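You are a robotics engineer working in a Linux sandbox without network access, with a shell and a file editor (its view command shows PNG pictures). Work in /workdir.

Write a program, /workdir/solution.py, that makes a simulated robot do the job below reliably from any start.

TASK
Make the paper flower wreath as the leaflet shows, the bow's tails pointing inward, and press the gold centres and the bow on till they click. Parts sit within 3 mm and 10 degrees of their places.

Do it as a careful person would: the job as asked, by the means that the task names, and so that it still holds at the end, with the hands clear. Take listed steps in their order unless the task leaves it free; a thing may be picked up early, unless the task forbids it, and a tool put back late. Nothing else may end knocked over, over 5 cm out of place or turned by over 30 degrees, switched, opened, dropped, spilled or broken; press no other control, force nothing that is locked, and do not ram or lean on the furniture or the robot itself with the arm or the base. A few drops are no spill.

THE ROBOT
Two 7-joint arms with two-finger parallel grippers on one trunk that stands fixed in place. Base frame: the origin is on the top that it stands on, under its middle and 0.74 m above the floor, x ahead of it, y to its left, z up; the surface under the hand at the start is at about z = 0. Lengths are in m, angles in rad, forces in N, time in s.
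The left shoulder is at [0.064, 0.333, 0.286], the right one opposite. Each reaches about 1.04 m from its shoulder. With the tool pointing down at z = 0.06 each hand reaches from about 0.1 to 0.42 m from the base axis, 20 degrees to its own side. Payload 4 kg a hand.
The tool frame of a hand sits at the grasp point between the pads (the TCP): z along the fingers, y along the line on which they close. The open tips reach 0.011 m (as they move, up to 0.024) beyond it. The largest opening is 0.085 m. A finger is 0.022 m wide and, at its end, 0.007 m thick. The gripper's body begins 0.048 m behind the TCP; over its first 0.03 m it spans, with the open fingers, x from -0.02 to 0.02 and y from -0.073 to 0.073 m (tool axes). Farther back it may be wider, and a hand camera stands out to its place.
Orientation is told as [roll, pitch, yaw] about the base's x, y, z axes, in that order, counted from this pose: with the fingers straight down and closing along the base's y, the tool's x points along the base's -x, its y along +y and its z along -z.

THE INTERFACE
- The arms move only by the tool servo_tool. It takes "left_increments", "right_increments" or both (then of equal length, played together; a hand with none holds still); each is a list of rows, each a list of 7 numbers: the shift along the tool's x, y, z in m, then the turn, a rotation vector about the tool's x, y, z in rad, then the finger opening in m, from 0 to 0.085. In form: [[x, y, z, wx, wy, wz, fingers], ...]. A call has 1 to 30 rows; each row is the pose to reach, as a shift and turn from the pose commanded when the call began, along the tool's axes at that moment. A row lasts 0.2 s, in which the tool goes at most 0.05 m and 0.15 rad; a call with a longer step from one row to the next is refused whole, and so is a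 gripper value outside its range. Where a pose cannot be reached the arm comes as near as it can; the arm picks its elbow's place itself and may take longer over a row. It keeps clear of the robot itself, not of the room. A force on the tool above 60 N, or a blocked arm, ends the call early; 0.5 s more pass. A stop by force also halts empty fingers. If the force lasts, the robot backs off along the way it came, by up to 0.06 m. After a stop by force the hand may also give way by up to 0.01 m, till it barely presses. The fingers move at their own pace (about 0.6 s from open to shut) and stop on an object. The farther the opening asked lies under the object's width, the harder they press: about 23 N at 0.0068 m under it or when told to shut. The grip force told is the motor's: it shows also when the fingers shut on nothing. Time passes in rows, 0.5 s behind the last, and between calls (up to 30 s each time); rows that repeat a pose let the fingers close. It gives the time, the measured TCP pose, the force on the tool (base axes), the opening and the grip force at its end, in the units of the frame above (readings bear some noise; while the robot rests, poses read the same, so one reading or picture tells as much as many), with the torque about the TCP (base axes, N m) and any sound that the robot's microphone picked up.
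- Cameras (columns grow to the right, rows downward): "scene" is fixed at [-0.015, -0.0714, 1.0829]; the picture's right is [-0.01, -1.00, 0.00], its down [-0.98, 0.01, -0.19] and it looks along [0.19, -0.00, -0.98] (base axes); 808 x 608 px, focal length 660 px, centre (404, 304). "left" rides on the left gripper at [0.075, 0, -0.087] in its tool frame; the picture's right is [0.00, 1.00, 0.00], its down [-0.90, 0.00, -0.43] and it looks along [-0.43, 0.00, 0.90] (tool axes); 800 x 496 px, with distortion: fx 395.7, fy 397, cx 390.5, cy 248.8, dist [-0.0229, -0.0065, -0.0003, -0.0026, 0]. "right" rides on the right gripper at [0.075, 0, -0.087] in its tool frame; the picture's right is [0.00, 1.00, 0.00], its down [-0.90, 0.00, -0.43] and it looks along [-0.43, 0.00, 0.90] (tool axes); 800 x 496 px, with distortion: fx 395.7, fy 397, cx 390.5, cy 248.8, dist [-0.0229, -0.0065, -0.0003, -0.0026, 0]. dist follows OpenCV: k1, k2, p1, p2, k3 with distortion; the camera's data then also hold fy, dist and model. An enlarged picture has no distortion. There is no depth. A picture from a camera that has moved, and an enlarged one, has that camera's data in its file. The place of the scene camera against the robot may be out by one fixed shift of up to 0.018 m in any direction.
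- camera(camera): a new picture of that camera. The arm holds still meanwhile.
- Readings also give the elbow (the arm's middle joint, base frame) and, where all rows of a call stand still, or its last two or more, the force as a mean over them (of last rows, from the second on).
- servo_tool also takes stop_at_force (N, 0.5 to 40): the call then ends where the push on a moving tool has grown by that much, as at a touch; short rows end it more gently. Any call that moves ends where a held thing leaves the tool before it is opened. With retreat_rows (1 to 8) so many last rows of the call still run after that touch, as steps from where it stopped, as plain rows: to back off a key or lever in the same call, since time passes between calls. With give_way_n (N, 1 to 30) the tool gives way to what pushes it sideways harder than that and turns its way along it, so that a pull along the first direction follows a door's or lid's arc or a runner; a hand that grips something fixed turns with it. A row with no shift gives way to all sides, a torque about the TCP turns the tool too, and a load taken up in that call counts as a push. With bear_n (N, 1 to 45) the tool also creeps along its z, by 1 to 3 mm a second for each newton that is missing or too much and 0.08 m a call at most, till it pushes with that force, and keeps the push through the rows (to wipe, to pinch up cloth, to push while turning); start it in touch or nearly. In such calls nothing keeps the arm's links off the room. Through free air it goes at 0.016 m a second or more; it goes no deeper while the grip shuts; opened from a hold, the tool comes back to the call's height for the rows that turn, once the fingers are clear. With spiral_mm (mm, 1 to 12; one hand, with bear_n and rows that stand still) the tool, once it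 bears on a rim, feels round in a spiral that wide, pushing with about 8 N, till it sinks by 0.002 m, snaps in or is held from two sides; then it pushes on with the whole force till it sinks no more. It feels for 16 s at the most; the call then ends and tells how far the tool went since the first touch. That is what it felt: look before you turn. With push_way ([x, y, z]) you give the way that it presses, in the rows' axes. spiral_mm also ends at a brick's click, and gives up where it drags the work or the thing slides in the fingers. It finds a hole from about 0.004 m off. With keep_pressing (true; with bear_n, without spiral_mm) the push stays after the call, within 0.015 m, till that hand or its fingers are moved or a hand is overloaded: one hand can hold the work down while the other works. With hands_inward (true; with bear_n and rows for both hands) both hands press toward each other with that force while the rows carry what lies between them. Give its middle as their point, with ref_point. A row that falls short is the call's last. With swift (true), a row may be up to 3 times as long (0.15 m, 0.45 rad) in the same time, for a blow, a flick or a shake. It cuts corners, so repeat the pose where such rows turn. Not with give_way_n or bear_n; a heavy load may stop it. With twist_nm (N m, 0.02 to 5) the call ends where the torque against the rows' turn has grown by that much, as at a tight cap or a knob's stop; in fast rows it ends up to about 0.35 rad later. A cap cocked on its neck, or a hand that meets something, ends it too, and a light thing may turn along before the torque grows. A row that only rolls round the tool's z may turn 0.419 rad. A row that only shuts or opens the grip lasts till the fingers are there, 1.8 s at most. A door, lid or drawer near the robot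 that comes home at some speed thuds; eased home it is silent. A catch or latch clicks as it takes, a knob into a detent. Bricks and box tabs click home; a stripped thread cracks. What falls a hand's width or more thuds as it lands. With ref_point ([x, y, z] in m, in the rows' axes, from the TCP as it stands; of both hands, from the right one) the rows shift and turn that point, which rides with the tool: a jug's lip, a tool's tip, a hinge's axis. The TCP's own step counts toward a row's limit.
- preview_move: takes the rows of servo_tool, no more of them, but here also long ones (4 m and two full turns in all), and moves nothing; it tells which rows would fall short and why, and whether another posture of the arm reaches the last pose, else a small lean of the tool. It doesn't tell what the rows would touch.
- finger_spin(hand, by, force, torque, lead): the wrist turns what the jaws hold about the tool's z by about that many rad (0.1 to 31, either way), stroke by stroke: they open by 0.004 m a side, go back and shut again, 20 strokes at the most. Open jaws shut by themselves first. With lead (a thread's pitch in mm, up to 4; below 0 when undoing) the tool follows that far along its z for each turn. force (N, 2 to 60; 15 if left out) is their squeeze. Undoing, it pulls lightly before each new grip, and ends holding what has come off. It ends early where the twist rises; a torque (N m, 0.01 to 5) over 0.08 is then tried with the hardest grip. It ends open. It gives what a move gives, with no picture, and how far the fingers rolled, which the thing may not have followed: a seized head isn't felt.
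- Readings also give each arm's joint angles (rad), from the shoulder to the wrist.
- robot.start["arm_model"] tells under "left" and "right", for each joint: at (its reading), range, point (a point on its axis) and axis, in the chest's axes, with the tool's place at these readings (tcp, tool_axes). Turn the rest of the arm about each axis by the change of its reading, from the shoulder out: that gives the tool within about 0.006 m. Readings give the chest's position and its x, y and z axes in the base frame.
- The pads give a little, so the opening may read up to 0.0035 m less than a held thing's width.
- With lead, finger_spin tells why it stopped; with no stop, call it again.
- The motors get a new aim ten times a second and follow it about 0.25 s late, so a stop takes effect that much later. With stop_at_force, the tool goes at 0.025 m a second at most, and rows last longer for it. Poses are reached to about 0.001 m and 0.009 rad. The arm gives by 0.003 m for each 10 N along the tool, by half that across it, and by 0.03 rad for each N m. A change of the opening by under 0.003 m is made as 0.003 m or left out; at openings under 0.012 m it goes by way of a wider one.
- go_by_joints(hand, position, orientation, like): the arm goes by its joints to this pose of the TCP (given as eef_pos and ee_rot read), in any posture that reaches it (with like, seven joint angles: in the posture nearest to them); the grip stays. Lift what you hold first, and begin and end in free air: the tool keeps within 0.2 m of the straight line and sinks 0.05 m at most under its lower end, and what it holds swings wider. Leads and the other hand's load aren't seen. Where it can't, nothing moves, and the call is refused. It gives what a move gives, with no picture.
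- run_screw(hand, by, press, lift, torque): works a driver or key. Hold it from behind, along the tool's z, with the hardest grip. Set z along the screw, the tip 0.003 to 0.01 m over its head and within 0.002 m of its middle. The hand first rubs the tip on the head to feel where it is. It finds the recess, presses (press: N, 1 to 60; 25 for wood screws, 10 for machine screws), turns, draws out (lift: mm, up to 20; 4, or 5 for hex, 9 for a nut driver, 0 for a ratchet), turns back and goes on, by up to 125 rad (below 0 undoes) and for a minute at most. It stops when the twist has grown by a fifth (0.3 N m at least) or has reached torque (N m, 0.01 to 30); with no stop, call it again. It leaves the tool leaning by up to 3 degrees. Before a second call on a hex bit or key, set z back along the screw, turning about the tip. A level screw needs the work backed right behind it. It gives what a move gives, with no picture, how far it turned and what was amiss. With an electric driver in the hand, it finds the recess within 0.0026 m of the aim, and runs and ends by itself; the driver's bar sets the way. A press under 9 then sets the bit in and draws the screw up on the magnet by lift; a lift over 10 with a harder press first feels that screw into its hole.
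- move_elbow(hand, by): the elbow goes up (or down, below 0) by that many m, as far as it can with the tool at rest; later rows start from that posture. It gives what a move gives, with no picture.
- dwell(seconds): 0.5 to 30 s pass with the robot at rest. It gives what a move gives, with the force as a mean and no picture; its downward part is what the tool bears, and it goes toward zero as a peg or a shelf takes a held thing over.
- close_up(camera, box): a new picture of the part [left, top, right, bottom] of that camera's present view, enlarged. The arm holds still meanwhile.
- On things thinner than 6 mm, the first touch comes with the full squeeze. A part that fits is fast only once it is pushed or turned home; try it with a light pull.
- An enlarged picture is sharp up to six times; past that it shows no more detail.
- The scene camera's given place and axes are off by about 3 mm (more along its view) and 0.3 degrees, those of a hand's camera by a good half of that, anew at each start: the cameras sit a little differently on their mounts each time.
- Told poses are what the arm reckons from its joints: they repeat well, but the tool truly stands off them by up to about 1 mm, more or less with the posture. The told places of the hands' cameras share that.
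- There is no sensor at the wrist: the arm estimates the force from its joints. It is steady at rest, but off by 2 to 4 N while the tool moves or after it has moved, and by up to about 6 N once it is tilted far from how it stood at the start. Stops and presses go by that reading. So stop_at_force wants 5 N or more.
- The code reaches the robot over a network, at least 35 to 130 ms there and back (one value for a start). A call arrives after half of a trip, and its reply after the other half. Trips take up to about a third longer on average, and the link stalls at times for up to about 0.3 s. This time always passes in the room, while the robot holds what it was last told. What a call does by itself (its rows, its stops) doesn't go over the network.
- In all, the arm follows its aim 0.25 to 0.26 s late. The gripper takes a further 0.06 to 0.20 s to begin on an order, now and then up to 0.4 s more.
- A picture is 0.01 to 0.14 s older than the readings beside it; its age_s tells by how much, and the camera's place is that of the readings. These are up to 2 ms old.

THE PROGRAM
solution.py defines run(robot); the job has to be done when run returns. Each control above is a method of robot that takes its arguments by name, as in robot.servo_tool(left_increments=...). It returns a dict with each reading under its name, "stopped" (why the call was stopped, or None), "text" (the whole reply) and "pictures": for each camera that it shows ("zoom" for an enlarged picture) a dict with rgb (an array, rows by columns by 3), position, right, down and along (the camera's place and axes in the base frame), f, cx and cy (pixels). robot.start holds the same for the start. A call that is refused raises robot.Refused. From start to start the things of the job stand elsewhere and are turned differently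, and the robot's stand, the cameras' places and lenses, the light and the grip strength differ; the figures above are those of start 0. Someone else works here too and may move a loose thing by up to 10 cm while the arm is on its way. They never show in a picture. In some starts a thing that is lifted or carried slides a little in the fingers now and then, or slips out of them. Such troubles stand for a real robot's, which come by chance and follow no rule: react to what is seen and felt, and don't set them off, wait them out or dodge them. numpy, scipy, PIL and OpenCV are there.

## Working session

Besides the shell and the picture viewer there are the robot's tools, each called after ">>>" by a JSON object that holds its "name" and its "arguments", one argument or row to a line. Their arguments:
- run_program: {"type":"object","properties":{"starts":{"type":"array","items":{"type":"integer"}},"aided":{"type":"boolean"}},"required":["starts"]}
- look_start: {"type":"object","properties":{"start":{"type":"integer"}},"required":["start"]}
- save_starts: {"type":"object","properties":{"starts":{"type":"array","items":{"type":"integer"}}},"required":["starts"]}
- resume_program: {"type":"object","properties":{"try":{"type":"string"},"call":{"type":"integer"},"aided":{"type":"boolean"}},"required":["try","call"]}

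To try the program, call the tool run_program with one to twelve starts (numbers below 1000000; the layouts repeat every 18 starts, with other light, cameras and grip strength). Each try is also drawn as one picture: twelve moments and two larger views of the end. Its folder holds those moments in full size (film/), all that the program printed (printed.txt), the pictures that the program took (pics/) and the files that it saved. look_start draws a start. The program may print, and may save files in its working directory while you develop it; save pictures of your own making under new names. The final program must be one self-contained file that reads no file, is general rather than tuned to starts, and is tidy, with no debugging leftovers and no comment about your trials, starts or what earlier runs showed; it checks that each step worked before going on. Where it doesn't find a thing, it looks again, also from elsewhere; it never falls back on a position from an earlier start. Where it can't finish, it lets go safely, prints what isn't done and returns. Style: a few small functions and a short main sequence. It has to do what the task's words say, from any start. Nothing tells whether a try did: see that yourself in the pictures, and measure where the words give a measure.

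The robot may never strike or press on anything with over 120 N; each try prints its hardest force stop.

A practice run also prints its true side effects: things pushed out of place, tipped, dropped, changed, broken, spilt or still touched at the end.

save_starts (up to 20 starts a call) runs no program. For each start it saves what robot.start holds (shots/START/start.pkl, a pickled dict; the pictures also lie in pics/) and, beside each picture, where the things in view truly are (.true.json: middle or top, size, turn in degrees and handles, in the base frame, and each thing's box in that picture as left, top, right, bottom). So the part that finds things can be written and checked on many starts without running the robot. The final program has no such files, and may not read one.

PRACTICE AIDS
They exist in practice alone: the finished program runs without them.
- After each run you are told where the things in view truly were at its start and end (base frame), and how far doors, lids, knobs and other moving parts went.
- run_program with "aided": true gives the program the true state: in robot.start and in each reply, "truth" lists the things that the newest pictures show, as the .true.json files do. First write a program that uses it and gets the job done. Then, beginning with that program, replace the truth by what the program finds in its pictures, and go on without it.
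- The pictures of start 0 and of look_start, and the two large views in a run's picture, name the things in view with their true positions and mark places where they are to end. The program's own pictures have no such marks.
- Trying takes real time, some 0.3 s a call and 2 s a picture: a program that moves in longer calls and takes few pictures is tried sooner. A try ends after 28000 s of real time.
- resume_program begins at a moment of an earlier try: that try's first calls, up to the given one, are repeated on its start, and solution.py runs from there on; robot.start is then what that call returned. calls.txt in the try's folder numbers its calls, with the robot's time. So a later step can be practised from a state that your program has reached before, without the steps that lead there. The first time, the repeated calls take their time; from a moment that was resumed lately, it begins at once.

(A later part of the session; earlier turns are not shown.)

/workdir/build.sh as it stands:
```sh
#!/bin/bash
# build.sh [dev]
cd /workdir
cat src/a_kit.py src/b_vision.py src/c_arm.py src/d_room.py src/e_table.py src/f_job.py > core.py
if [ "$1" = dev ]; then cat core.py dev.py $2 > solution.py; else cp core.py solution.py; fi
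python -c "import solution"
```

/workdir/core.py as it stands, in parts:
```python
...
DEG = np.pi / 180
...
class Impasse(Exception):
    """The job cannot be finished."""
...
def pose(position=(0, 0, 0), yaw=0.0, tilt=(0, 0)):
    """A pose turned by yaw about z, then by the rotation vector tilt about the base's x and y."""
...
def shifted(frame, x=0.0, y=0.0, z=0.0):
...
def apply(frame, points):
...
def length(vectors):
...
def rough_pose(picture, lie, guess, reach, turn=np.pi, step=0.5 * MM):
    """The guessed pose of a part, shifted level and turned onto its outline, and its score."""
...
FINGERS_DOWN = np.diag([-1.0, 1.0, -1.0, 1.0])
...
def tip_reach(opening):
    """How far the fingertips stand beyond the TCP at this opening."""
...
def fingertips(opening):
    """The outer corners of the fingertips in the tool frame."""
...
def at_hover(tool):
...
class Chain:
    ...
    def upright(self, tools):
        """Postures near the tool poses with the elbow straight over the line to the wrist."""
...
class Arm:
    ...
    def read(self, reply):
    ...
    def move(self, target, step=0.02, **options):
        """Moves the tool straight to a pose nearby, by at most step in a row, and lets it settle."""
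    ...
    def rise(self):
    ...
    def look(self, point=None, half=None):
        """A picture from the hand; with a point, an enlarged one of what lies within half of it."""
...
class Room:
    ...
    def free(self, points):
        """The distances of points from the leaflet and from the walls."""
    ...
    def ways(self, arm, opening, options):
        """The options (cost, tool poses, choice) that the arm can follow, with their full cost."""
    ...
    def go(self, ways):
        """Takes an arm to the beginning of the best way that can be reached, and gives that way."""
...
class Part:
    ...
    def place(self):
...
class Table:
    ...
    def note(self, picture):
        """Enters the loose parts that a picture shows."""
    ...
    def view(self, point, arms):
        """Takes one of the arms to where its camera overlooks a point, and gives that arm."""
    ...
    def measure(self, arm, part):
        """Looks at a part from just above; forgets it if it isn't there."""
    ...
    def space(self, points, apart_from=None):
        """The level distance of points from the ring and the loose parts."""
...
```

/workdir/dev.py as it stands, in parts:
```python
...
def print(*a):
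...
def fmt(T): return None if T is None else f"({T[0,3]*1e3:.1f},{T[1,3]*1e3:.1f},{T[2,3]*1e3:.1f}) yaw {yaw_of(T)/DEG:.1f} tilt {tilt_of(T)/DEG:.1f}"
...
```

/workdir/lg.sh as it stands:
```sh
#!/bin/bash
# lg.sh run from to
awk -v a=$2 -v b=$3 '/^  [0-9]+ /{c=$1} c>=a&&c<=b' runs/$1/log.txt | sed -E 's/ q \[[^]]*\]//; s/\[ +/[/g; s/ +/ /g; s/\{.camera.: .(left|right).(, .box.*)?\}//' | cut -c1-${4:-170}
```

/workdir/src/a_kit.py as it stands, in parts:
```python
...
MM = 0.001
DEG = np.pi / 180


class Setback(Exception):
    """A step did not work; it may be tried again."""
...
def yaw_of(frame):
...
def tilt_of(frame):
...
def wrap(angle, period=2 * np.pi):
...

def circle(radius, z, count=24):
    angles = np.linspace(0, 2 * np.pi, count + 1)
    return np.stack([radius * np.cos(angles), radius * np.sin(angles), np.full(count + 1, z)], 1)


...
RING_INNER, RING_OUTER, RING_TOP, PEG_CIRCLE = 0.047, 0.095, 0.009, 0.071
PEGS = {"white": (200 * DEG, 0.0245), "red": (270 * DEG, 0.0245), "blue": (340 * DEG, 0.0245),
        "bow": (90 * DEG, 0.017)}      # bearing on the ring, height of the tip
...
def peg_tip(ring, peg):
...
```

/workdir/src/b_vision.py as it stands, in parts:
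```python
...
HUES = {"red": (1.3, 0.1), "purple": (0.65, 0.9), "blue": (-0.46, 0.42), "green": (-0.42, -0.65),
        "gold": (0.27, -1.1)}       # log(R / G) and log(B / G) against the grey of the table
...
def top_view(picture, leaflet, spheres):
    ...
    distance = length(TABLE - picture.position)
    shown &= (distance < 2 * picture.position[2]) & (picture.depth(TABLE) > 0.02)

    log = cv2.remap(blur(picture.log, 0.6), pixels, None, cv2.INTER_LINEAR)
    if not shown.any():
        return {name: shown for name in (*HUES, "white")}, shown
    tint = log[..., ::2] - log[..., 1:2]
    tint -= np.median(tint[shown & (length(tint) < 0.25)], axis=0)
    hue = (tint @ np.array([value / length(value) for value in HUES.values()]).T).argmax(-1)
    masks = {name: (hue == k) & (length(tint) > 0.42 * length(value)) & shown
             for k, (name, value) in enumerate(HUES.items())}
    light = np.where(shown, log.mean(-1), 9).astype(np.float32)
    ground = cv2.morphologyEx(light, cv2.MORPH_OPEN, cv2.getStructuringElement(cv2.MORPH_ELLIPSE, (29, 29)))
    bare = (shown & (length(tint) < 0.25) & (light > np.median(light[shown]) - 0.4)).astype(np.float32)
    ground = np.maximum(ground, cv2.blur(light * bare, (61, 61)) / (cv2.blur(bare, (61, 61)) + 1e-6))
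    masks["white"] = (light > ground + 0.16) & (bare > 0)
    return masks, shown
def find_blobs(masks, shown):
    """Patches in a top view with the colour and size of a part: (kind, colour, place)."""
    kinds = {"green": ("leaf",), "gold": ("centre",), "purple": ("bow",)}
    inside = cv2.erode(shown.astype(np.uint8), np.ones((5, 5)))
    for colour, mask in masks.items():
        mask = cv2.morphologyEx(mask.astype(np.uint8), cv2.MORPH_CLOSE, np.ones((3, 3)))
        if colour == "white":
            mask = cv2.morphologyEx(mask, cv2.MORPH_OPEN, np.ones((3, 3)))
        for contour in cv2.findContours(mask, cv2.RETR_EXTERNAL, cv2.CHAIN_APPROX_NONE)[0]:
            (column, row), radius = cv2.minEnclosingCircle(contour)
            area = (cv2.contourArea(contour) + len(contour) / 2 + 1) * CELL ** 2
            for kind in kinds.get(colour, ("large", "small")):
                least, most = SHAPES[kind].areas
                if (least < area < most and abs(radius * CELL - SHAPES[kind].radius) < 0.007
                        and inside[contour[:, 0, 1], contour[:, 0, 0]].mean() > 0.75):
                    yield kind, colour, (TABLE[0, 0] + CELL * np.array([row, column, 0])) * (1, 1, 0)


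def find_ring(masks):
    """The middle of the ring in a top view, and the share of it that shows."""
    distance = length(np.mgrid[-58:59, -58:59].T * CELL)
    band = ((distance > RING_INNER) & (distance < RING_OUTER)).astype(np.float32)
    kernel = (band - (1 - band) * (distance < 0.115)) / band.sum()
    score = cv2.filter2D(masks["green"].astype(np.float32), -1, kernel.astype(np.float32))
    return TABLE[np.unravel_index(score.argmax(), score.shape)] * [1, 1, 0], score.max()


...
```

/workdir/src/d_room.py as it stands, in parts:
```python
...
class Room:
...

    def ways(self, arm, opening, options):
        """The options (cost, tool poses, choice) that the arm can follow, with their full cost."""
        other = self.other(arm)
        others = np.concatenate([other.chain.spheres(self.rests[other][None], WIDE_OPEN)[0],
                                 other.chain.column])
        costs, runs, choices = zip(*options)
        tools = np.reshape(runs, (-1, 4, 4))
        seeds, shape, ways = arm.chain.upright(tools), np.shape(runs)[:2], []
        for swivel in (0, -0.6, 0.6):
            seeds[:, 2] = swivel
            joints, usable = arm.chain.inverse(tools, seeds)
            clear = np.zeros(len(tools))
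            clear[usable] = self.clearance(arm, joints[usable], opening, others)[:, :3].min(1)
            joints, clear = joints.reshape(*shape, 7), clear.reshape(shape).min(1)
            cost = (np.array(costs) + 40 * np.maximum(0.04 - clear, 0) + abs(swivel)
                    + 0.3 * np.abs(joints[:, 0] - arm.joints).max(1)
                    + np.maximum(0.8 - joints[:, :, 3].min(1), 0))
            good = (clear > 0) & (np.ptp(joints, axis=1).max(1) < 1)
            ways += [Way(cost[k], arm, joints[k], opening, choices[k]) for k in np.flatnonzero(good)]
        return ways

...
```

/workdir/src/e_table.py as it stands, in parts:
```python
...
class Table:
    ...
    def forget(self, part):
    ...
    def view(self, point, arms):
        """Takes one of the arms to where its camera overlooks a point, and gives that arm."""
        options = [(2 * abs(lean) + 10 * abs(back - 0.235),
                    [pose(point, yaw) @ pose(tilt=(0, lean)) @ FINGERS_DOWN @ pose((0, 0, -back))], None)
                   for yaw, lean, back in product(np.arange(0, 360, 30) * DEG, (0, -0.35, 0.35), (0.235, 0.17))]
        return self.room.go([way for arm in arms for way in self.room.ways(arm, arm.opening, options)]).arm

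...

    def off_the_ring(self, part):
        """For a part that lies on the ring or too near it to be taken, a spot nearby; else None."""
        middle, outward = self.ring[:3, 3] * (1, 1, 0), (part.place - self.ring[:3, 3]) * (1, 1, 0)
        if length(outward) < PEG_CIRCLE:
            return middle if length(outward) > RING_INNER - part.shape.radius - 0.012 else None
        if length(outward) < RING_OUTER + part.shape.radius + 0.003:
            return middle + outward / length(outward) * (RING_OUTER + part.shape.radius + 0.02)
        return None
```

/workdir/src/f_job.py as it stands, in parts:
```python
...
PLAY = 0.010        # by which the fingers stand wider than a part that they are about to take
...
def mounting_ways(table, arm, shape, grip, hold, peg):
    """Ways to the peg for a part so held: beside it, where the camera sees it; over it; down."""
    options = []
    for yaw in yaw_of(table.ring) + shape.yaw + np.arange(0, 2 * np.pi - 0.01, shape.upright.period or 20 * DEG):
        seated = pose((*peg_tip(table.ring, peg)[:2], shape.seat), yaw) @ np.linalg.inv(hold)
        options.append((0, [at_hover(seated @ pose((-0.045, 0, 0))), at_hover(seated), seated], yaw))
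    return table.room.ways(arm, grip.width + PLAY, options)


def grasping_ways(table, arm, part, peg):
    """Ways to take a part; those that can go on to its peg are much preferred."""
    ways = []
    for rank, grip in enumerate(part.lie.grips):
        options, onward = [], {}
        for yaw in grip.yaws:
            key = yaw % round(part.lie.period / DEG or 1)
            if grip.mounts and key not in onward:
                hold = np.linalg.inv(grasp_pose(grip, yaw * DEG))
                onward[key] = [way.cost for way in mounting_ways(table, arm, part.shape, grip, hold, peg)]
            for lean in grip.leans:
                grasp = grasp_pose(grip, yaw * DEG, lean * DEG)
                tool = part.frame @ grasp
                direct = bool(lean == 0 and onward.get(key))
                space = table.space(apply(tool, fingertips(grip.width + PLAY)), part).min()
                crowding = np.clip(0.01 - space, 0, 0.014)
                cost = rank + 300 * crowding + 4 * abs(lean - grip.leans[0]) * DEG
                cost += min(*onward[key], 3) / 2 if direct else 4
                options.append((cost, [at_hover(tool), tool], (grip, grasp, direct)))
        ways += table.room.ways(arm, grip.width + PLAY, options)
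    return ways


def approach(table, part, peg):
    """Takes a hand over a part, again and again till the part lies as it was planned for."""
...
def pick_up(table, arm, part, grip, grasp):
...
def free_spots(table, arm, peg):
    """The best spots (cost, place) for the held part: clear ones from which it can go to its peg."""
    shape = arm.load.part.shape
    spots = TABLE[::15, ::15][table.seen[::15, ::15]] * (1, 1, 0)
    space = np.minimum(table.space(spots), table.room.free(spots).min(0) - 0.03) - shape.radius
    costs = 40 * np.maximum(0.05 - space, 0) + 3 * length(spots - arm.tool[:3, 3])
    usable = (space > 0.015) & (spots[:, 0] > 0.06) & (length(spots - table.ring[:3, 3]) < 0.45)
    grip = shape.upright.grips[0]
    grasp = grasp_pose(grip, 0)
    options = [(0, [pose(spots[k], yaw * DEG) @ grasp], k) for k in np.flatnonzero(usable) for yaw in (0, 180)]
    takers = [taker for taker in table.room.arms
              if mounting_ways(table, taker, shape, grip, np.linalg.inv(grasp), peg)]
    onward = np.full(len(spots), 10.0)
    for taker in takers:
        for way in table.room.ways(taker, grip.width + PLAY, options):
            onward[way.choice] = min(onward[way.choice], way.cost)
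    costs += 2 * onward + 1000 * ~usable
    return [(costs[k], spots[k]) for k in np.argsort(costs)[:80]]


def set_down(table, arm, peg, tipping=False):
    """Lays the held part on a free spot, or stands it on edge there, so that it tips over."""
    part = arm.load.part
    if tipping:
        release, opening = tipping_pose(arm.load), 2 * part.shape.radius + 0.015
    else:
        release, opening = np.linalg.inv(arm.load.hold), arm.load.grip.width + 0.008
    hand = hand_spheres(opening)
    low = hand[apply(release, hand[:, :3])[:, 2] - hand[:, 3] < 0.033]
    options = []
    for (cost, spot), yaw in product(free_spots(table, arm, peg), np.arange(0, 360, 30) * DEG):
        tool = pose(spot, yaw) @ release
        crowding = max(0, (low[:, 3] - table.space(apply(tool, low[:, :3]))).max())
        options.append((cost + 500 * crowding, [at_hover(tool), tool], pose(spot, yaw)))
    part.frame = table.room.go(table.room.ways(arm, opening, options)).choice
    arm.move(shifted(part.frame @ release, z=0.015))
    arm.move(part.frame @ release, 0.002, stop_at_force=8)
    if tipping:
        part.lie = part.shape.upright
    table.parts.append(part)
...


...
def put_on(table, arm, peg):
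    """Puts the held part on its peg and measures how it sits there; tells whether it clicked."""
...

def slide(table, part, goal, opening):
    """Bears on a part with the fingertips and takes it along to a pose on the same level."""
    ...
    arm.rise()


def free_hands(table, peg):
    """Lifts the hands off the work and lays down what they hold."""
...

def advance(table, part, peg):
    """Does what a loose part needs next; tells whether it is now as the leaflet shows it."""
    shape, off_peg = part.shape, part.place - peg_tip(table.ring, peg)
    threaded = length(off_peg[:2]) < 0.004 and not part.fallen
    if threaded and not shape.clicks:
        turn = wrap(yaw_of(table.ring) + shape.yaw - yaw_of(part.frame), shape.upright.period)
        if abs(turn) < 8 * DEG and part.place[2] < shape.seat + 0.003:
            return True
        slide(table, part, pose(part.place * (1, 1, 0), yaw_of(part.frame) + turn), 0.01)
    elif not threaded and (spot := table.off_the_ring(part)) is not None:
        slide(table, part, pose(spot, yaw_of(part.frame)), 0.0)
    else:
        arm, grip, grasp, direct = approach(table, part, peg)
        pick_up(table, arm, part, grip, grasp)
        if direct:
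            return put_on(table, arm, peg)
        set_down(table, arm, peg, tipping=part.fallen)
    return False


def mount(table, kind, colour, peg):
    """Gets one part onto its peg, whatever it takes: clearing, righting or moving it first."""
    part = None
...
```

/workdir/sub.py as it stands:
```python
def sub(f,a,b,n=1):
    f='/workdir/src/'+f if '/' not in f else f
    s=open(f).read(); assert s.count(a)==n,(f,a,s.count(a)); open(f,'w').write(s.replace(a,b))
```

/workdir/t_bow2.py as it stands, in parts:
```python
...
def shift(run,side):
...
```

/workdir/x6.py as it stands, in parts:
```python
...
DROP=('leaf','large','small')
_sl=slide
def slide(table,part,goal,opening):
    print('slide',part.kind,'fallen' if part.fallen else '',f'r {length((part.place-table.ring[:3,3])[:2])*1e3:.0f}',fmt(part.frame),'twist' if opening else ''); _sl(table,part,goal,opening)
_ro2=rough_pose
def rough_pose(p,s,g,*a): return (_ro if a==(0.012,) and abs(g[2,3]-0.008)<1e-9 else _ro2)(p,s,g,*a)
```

```bash
cd /workdir && ./lg.sh 012_start7 143 151 150; echo; ./lg.sh 022_start21 152 160 150; echo; ./lg.sh 022_start21 232 240 150; echo;  ./lg.sh 022_start26 146 160 150
```

```text
 143 t216 go r [334.4 89.2 74.9] [0. 0.3 105.2] w 41.1 g 0.0 F [2.5, -0.6, -0.3] 
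 way right cost 0.3 clear [116.551 214.155 104.191] width 0.0316 direct True
 144 camera 
 rough (334.5,89.2,0.0) yaw -15.0 tilt 0.0 -> (333.7,88.5,0.0) yaw -15.0 tilt 0.0 0.72
 145 close_up 
 rough (333.7,88.5,0.0) yaw -15.0 tilt 0.0 -> (333.5,88.4,-0.0) yaw -15.0 tilt 0.0 0.81
 exact (333.5,88.9,-0.4) yaw -15.4 tilt 0.1 1.0
 146 t218 se r [333.3 88.7 45. ] [0. 0.2 104.7] w 41.1 g 0.2 F [1.3, 1.1, 0.3] 
 147 t220 se r [333.5 88.9 25. ] [0. 0.2 104.7] w 41.1 g 0.0 F [3.3, 1.3, 1.0] 
 148 t222 se r [333.5 89. 25. ] [0. 0.2 104.7] w 31.3 g 10.6 F [3.2, 1.2, 1.2] 
 149 t224 se r [333.3 89. 75.1] [-0.1 0.2 104.7] w 31.3 g 10.0 F [0.9, 1.1, -1.9] 
 150 t225 go r [291.1 -6. 75.2] [-0.2 -0.1 90.8] w 28.1 g 0.0 F [2.0, -0.3, 0.5] {'stopped': 'stopped (right hand): the held thing left the tool; the 
!! Trouble with the white small: the part left the fingers.
 151 camera {'camera': 'scene'}

 152 camera 
 rough (415.5,336.6,0.0) yaw 0.0 tilt 0.0 -> (415.5,336.6,0.0) yaw 0.0 tilt 0.0 0.69
 153 close_up 
 rough (415.5,336.6,0.0) yaw 0.0 tilt 0.0 -> (415.1,336.7,-0.0) yaw 0.0 tilt 0.0 0.81
 exact (415.5,336.4,-0.7) yaw 0.4 tilt 0.5 1.0
 rough (415.5,336.6,0.0) yaw 0.0 tilt 0.0 -> (416.6,334.7,0.0) yaw 0.0 tilt 0.0 0.46
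 154 t259 se l [415.8 336.5 44.6] [-0.1 0.1 -59.8] w 42.0 g 0.1 F [-0.7, -0.9, 0.1] 
 155 t261 se l [415.4 336.8 25. ] [-0.1 0.1 -59.8] w 42.0 g 0.0 F [-1.3, -1.4, -0.2] 
 156 t263 se l [415.4 336.8 25. ] [-0.1 0.1 -59.8] w 31.2 g 10.6 F [-1.2, -1.4, -0.3] 
 157 t264 se l [415.5 336.3 74.6] [0. 0. -59.8] w 31.2 g 10.5 F [-1.0, 0.5, 0.0] 
 158 t267 go l [301.9 188.6 109.6] [0. 0.1 -59.8] w 31.2 g 10.0 F [0.6, 0.9, 0.0] 
 159 t269 go l [258. 67.6 74.9] [0.2 0.2 -82.8] w 27.6 g 0.1 F [0.6, -0.9, 1.0] {'stopped': 'stopped (left hand): the held thing left the tool; the co
!! Trouble with the white small: the part left the fingers.
 160 camera {'camera': 'scene'}

 232 t359 se l [261.7 63.9 74.4] [-21.4 6.4 -103.9] w 41.6 g 0.1 F [-0.5, 0.8, -3.2] 
 233 t360 go l [259.6 64. 75.2] [-21.6 6.9 -103.9] w 41.6 g 0.0 F [0.5, 0.5, -1.8] 
 way left cost 4.3 clear [99.304 145.485 141.296] width 0.0316 direct True
 234 camera 
 rough (251.3,69.0,2.2) yaw 17.2 tilt 22.8 -> (251.3,69.0,2.2) yaw 17.2 tilt 22.8 0.66
 235 close_up 
 rough (251.3,69.0,2.2) yaw 17.2 tilt 22.8 -> (251.3,68.8,2.2) yaw 17.2 tilt 22.8 0.77
 exact (251.3,68.8,2.3) yaw 17.2 tilt 22.8 1.0
 rough (251.3,69.0,2.2) yaw 17.2 tilt 22.8 -> (251.4,66.4,2.2) yaw 17.2 tilt 22.8 0.45
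 236 t362 se l [259.5 63.9 46.1] [-21.6 6.8 -103.9] w 41.6 g 0.0 F [-0.8, -0.6, 0.5] 
 237 t364 se l [262.6 63.2 28.7] [-21.2 6.8 -103.8] w 42.4 g 1.6 F [2.6, 0.9, 5.9] 
 238 t366 se l [260.8 63.3 29.4] [-21.6 6.7 -104. ] w 28.0 g 1.8 F [1.0, 0.0, 8.7] 
 239 t368 se l [260. 63.7 75. ] [-21.8 6.9 -104. ] w 27.2 g 0.1 F [0.3, 0.1, -1.8] 
!! Trouble with the white small: the part left the fingers.
 240 camera {'camera': 'scene'}

 146 t228 se l [360.1 328.4 420.2] [0.1 -0.1 -179.9] w 41.2 g 0.0 F [2.8, -0.6, -0.1] 
 147 t230 go l [415. 268.8 233.1] [-0.6 -0.2 165.1] w 41.2 g 0.1 F [1.3, -0.1, -0.4] 
 148 t232 go l [364.5 223.6 74.5] [-0.3 -0.1 149.9] w 41.2 g 0.0 F [3.3, 0.0, -0.1] 
 way left cost 0.5 clear [138.333 64.955 224.145] width 0.0316 direct True
 149 camera 
 rough (365.0,223.4,0.0) yaw 30.0 tilt 0.0 -> (367.5,226.6,0.0) yaw 30.0 tilt 0.0 0.69
 150 close_up 
 rough (367.5,226.6,0.0) yaw 30.0 tilt 0.0 -> (367.5,226.6,0.0) yaw 30.0 tilt 0.0 0.81
 exact (367.2,226.8,-0.2) yaw 29.8 tilt 0.3 1.0
 rough (367.5,226.6,0.0) yaw 30.0 tilt 0.0 -> (365.7,227.9,0.0) yaw 30.0 tilt 0.0 0.43
 151 t234 se l [366.7 226.5 45.1] [-0.3 -0.1 150. ] w 41.2 g 0.0 F [0.3, 1.3, 0.9] 
 152 t237 se l [366.9 226.6 25.5] [-0.3 -0.1 150. ] w 41.2 g 0.0 F [1.9, -0.8, 0.3] 
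 153 t238 se l [366.9 226.5 25.5] [-0.3 -0.1 149.9] w 31.1 g 9.1 F [2.0, -0.7, 0.3] 
 154 t240 se l [367.3 226.5 75.1] [0.1 -0.1 149.9] w 31.1 g 9.7 F [2.1, -0.2, -0.5] 
 155 t243 go l [305.5 -44.6 75.3] [-0.4 0. 89.2] w 31.1 g 9.9 F [2.4, -0.3, 0.4] 
 way left cost 0.2 clear [146.974 88.092 161.586] 
 156 close_up 
 peg [305.685 -88.773 24.5 ] [307.369 -88.083 24.5 ]
 157 close_up 
 rough (306.0,-44.8,49.6) yaw -30.9 tilt 0.2 -> (305.7,-44.4,49.6) yaw -30.9 tilt 0.2 0.63
 exact (305.7,-44.6,49.8) yaw -30.9 tilt 1.0 1.0
 slid 0.4 hold (0.0,-0.0,-25.5) yaw -120.2 tilt 1.3
 158 t244 se l [306.6 -88. 74.7] [-1. -0.4 89.3] w 31.1 g 9.6 F [2.1, 0.8, 0.0] 
 159 t246 se l [306.6 -88.7 54.9] [-1. -0.4 89.3] w 28.3 g 0.1 F [2.2, -0.4, 0.3] {'stopped': 'stopped in row 4 (left hand): the held thing left the t
!! Trouble with the white small: the part left the fingers.
 160 t247 se l [306.8 -88.5 74.9] [-1. -0.4 89.3] w 28.3 g 0.1 F [2.9, -0.3, -1.1] 
```

```bash
cd /workdir && cat > x7.py <<'E'

# experiment: drag a flower by a finger corner in its hole
def mount(table,*a):
    done=0
    for part in [p for p in table.parts if p.kind in('leaf','small','large') and p.place[0]>0.15 and table.space(p.place,p)>0.07]:
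        for b,lean,pw in ((0,30,1),(90,30,1),(180,30,1),(0,30,0)):
            try:
                arm=table.view(part.place,table.room.arms); table.measure(arm,part); p0=part.place.copy()
                ds=[np.array([np.cos(t),np.sin(t),0])*0.025 for t in np.arange(0,360,30)*DEG]
                d=max(ds,key=lambda d:min(table.space(p0+d,part),table.room.free(p0+d).min(),0.09)-length(p0+d-table.ring[:3,3])*0.1)
                bearing=np.arctan2(d[1],d[0]); opts=[]
                for k in range(4):
                    R=pose(p0*(1,1,0)-d*0.04,bearing+b*DEG)@pose(tilt=(0,lean*DEG))@pose(yaw=(45+90*k)*DEG)@FINGERS_DOWN
                    c=fingertips(0); c=c[apply(R,c)[:,2].argmin()]
                    T=R@pose(-c); opts.append((0,[at_hover(T),T,shifted(T,*d)],T))
                way=table.room.go([w for arm in table.room.arms for w in table.room.ways(arm,0.0,opts)]); arm=way.arm
                arm.move(shifted(way.choice,z=0.015)); arm.move(shifted(way.choice,z=-0.002),0.002,stop_at_force=5)
                z0=arm.tool[2,3]-way.choice[2,3]; t0=arm.tool[:3,3].copy()
                arm.look()
                arm.move(shifted(arm.aim,*d),0.0025,bear_n=4,**({'push_way':(-arm.aim[2,:3]).tolist()} if pw else {}))
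                t1=arm.tool[:3,3].copy(); arm.aim=arm.tool; arm.look(); arm.rise()
                part.frame=shifted(part.frame,*d*0.6)
                arm=table.view(part.place,table.room.arms); table.note(arm.look()); 
                part=min(table.parts,key=lambda p:length(p.place-p0-d*0.6)); pic=arm.look(); part.frame,_=rough_pose(pic,part.lie,part.frame,0.025); table.measure(arm,part)
                print(part.kind,b,lean,pw,'touch',round(z0*1e3,1),'tool',((t1-t0)*1e3).round(1),'part',((part.place-p0)*1e3).round(1))
            except (Setback,arm.robot.Refused) as e: print('setback',e); arm.rise()
        done+=1
        if done==2: break
    raise Impasse('end')
E
./build.sh dev x7.py
```

```text
(no output)
```

>>> {"name": "run_program", "arguments": {
  "starts": [21],
  "aided": true
}}

```text
start 21: the program ran to its end; ended at 212 s after 138 calls; force stops 0; side effects: none; picture: runs/025_start21/film.png
truly, at the start (base frame, m): wreath ring middle [0.285, 0.049, 0.012], turned -82.0 degrees; leaf rosette middle [0.276, 0.221, 0.005], turned -149.0 degrees; large white flower middle [0.114, -0.049, 0.004], turned 41.0 degrees; small white flower middle [0.416, 0.337, 0.003], turned 0.0 degrees; leaf rosette middle [0.202, -0.169, 0.005], turned -79.0 degrees; large red flower middle [0.175, 0.248, 0.004], turned 116.0 degrees; small red flower middle [0.339, -0.134, 0.003], turned 18.0 degrees; leaf rosette middle [0.262, 0.312, 0.005], turned 51.0 degrees; large blue flower middle [0.092, -0.201, 0.004], turned 101.0 degrees; small blue flower middle [0.361, 0.208, 0.003], turned 107.0 degrees; gold flower centre middle [0.352, 0.357, 0.006], turned -24.0 degrees; gold flower centre middle [0.369, 0.31, 0.006], turned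 155.0 degrees; gold flower centre middle [0.359, -0.197, 0.006], turned 142.0 degrees; purple paper bow middle [0.087, 0.084, 0.006], turned -47.0 degrees; wreath leaflet middle [0.53, 0.095, 0.133], turned -90.0 degrees
truly, at the end (base frame, m): wreath ring middle [0.285, 0.049, 0.012], turned -82.0 degrees; leaf rosette middle [0.276, 0.221, 0.005], turned -149.0 degrees; large white flower middle [0.114, -0.049, 0.004], turned 41.0 degrees; small white flower middle [0.416, 0.337, 0.003], turned 0.0 degrees; leaf rosette middle [0.217, -0.137, 0.005], turned -82.0 degrees; large red flower middle [0.162, 0.2, 0.004], turned 113.0 degrees; small red flower middle [0.339, -0.134, 0.003], turned 18.0 degrees; leaf rosette middle [0.262, 0.312, 0.005], turned 51.0 degrees; large blue flower middle [0.092, -0.201, 0.004], turned 101.0 degrees; small blue flower middle [0.361, 0.208, 0.003], turned 107.0 degrees; gold flower centre middle [0.352, 0.357, 0.006], turned -24.0 degrees; gold flower centre middle [0.369, 0.31, 0.006], turned 155.0 degrees; gold flower centre middle [0.359, -0.197, 0.006], turned 142.0 degrees; purple paper bow middle [0.087, 0.084, 0.006], turned -47.0 degrees; wreath leaflet middle [0.53, 0.095, 0.133], turned -90.0 degrees
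[31] large 0 30 1 touch 1.6 tool [-21.3 -11.8  -1.4] part [-20.5 -10.5   0. ]
[49] large 90 30 1 touch 1.7 tool [  0.4 -24.9  -0.3] part [ -1.7 -19.8   0.1]
[52] setback no arm can get there
[69] large 0 30 0 touch 1.9 tool [  9.3 -17.1  -1.5] part [  9.4 -17.6   0. ]
[91] leaf 0 30 1 touch 1.6 tool [12.7 21.9 -0.1] part [ 9.8 16.5  0.2]
[108] leaf 90 30 1 touch 1.4 tool [12.7 21.5  0.1] part [ 9.7 16.9 -0. ]
[123] leaf 180 30 1 touch 0.9 tool [-24.5  -0.8  -0.5] part [-24.1  -0.6   0.1]
[138] leaf 0 30 0 touch 1.4 tool [20.4 -1.3 -1.1] part [19.4 -0.3  0. ]
[138] Stopped: end.
[138] Not done: the green leaf on the white peg.
[138] Not done: the green leaf on the red peg.
[138] Not done: the green leaf on the blue peg.
[138] Not done: the white large on the white peg.
[138] Not done: the red large on the red peg.
[138] Not done: the blue large on the blue peg.
[138] Not done: the white small on the white peg.
[138] Not done: the red small on the red peg.
[138] Not done: the blue small on the blue peg.
[138] Not done: the gold centre on the white peg.
[138] Not done: the gold centre on the red peg.
[138] Not done: the gold centre on the blue peg.
[138] Not done: the purple bow on the bow peg.
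```

```bash
cd /workdir && python - <<'E'
from sub import sub
s=open('src/f_job.py').read()
a=s.index('def slide('); b=s.index('def free_hands(')
s=s[:a]+'''def slide(table, part, touches, change, opening):
    """Bears on a part in one of the ways (cost, tool pose) and takes it along by a level change."""
    options = [(cost, [at_hover(tool), tool, change @ tool], tool) for cost, tool in touches]
    way = table.room.go(table.room.ways(table.room.arms, opening, options))
    arm = way.arm
    arm.move(shifted(way.choice, z=part.place[2] + 0.015))
    arm.move(way.choice, 0.002, stop_at_force=5)
    arm.move(change @ arm.aim, 0.0025, bear_n=4, push_way=(-arm.aim[2, :3]).tolist())
    arm.aim = arm.tool
    arm.rise()
    table.forget(part)
    part.frame = pose((part.place + apply(change, part.place)) / 2)


def twist(table, part, turn):
    """Turns a flower on its peg, with a fingertip on either side of the peg."""
    axis, opening = pose(part.place * LEVEL), 0.01
    touches = [(0, axis @ pose((0, 0, tip_reach(opening)), yaw) @ FINGERS_DOWN) for yaw in ALL_ROUND]
    slide(table, part, touches, axis @ pose(yaw=turn) @ np.linalg.inv(axis), opening)


def drag(table, part, shift):
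    """Draws a flower along by a corner of the shut fingers, which catches in its hole."""
    hole = apply(part.frame, (0, 0, 0.003)) * LEVEL
    touches = []
    for side, roll in product(ALL_ROUND[::3], ALL_ROUND[::3] + 45 * DEG):
        tool = (pose(hole - unit(shift) * MM, np.arctan2(shift[1], shift[0]) + side)
                @ pose(yaw=roll, tilt=(0, 30 * DEG)) @ FINGERS_DOWN)
        corner = min(fingertips(0), key=lambda point: apply(tool, point)[2])
        touches.append((2 * np.cos(side), tool @ pose(-corner)))
    slide(table, part, touches, pose(shift), 0.0)


'''+s[b:]
a=s.index('def advance('); b=s.index('def mount(')
s=s[:a]+'''def advance(table, part, peg):
    """Does what a loose part needs next; tells whether it is now as the leaflet shows it."""
    shape, tip = part.shape, peg_tip(table.ring, peg)
    if not shape.clicks:
        if length((part.place - tip) * LEVEL) < 0.004 and tilt_of(part.frame) < 15 * DEG:
            turn = wrap(yaw_of(table.ring) + shape.yaw - yaw_of(part.frame), shape.upright.period)
            if abs(turn) < 7 * DEG and part.place[2] < shape.seat + 0.003:
                return True
            twist(table, part, turn)
            return False
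        if table.hemmed_in(part):
            drag(table, part, table.way_out(part))
            return False
    arm, grip, grasp, direct = approach(table, part, peg)
    pick_up(table, arm, part, grip, grasp)
    if direct:
        return put_on(table, arm, peg)
    set_down(table, arm, peg, tipping=part.fallen)
    return False


'''+s[b:]
open('src/f_job.py','w').write(s)
sub('f_job.py','''                crowding = np.clip(0.01 - space, 0, 0.014)
                cost = rank + 300 * crowding + 4 * abs(lean - grip.leans[0]) * DEG
''','''                crowding = np.interp(space, (-0.003, 0, 0.01), (12, 3, 0))
                cost = rank + crowding + 4 * abs(lean - grip.leans[0]) * DEG
''')
sub('f_job.py','return table.room.ways(arm, grip.width + PLAY, options)','return table.room.ways([arm], grip.width + PLAY, options)')
sub('f_job.py','ways += table.room.ways(arm, grip.width + PLAY, options)','ways += table.room.ways([arm], grip.width + PLAY, options)')
sub('f_job.py','''    for taker in takers:
        for way in table.room.ways(taker, grip.width + PLAY, options):
            onward[way.choice] = min(onward[way.choice], way.cost)
''','''    for way in table.room.ways(takers, grip.width + PLAY, options):
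        onward[way.choice] = min(onward[way.choice], way.cost)
''')
sub('f_job.py','table.room.go(table.room.ways(arm, opening, options)).choice','table.room.go(table.room.ways([arm], opening, options)).choice')
sub('f_job.py','product(free_spots(table, arm, peg), np.arange(0, 360, 30) * DEG)','product(free_spots(table, arm, peg), ALL_ROUND)')
sub('f_job.py','[table.seen[::15, ::15]] * (1, 1, 0)','[table.seen[::15, ::15]] * LEVEL')
sub('d_room.py','''    def ways(self, arm, opening, options):
        """The options (cost, tool poses, choice) that the arm can follow, with their full cost."""
''','''    def ways(self, arms, opening, options):
        """The options (cost, tool poses, choice) that the arms can follow, with their full cost."""
        return [way for arm in arms for way in self.ways_of(arm, opening, options)]

    def ways_of(self, arm, opening, options):
''')
s=open('src/e_table.py').read()
a=s.index('    def off_the_ring(')
s=s[:a]+'''    def hemmed_in(self, part):
        """Whether a part lies on the ring, or so near it that the fingers have no room."""
        distance = length((part.place - self.ring[:3, 3]) * LEVEL)
        return RING_INNER - part.shape.radius - 0.012 < distance < RING_OUTER + part.shape.radius + 0.003

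    def way_out(self, part):
        """The shift that takes a part away from the pegs, to the ring's middle or outside it."""
        outward = (part.place - self.ring[:3, 3]) * LEVEL
        away = min(((part.place - peg_tip(self.ring, peg)) * LEVEL for peg in PEGS), key=length)
        if length(away) > 0.035:
            away = outward - PEG_CIRCLE * unit(outward)
        if unit(away) @ unit(outward) < -0.5:
            return -outward
        distance = min(RING_OUTER + part.shape.radius + 0.025 - length(outward), 0.065)
        return distance * unit(unit(away) + unit(outward) / 2)
'''
open('src/e_table.py','w').write(s)
sub('e_table.py','for yaw, lean, back in product(np.arange(0, 360, 30) * DEG, (0, -0.35, 0.35), (0.235, 0.17))]','for yaw, lean, back in product(ALL_ROUND, (0, -0.35, 0.35), (0.235, 0.17))]')
sub('e_table.py','''        return self.room.go([way for arm in arms for way in self.room.ways(arm, arm.opening, options)]).arm''','''        return self.room.go([way for arm in arms for way in self.room.ways_of(arm, arm.opening, options)]).arm''')
sub('a_kit.py','''DEG = np.pi / 180
''','''DEG = np.pi / 180
LEVEL = np.array([1, 1, 0])
ALL_ROUND = np.arange(0, 360, 30) * DEG
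''')
sub('a_kit.py','''def circle(''','''def unit(vector):
    return vector / (length(vector) + 1e-12)


def circle(''')
sub('b_vision.py','np.array([row, column, 0])) * (1, 1, 0)','np.array([row, column, 0])) * LEVEL')
sub('b_vision.py','score.shape)] * [1, 1, 0], score.max()','score.shape)] * LEVEL, score.max()')
sub('b_vision.py','[value / length(value) for value in HUES.values()]','[unit(np.array(value)) for value in HUES.values()]')
s=open('x6.py').read()
a=s.index('_sl=slide'); b=s.index('_ro2=')
s=s[:a]+'''_sl=slide
def slide(table,part,touches,change,opening):
    print('twist' if opening else 'drag',part.kind,'fallen' if part.fallen else '',f'r {length((part.place-table.ring[:3,3])[:2])*1e3:.0f}',fmt(part.frame),((apply(change,part.place)-part.place)[:2]*1e3).round()); _sl(table,part,touches,change,opening)
'''+s[b:]
open('x6.py','w').write(s)
E
grep -n "ways(" src/*.py | grep -v "def " | cut -c1-170; ./build.sh dev x6.py
```

```text
src/f_job.py:28:    return table.room.ways([arm], grip.width + PLAY, options)
src/f_job.py:40:                onward[key] = [way.cost for way in mounting_ways(table, arm, part.shape, grip, hold, peg)]
src/f_job.py:50:        ways += table.room.ways([arm], grip.width + PLAY, options)
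src/f_job.py:58:        ways = [way for arm in table.room.arms for way in grasping_ways(table, arm, part, peg)]
src/f_job.py:111:              if mounting_ways(table, taker, shape, grip, np.linalg.inv(grasp), peg)]
src/f_job.py:113:    for way in table.room.ways(takers, grip.width + PLAY, options):
src/f_job.py:133:    part.frame = table.room.go(table.room.ways([arm], opening, options)).choice
src/f_job.py:146:        yaw = table.room.go(mounting_ways(table, arm, load.part.shape, load.grip, load.hold, peg)).choice
src/f_job.py:221:    way = table.room.go(table.room.ways(table.room.arms, opening, options))
```

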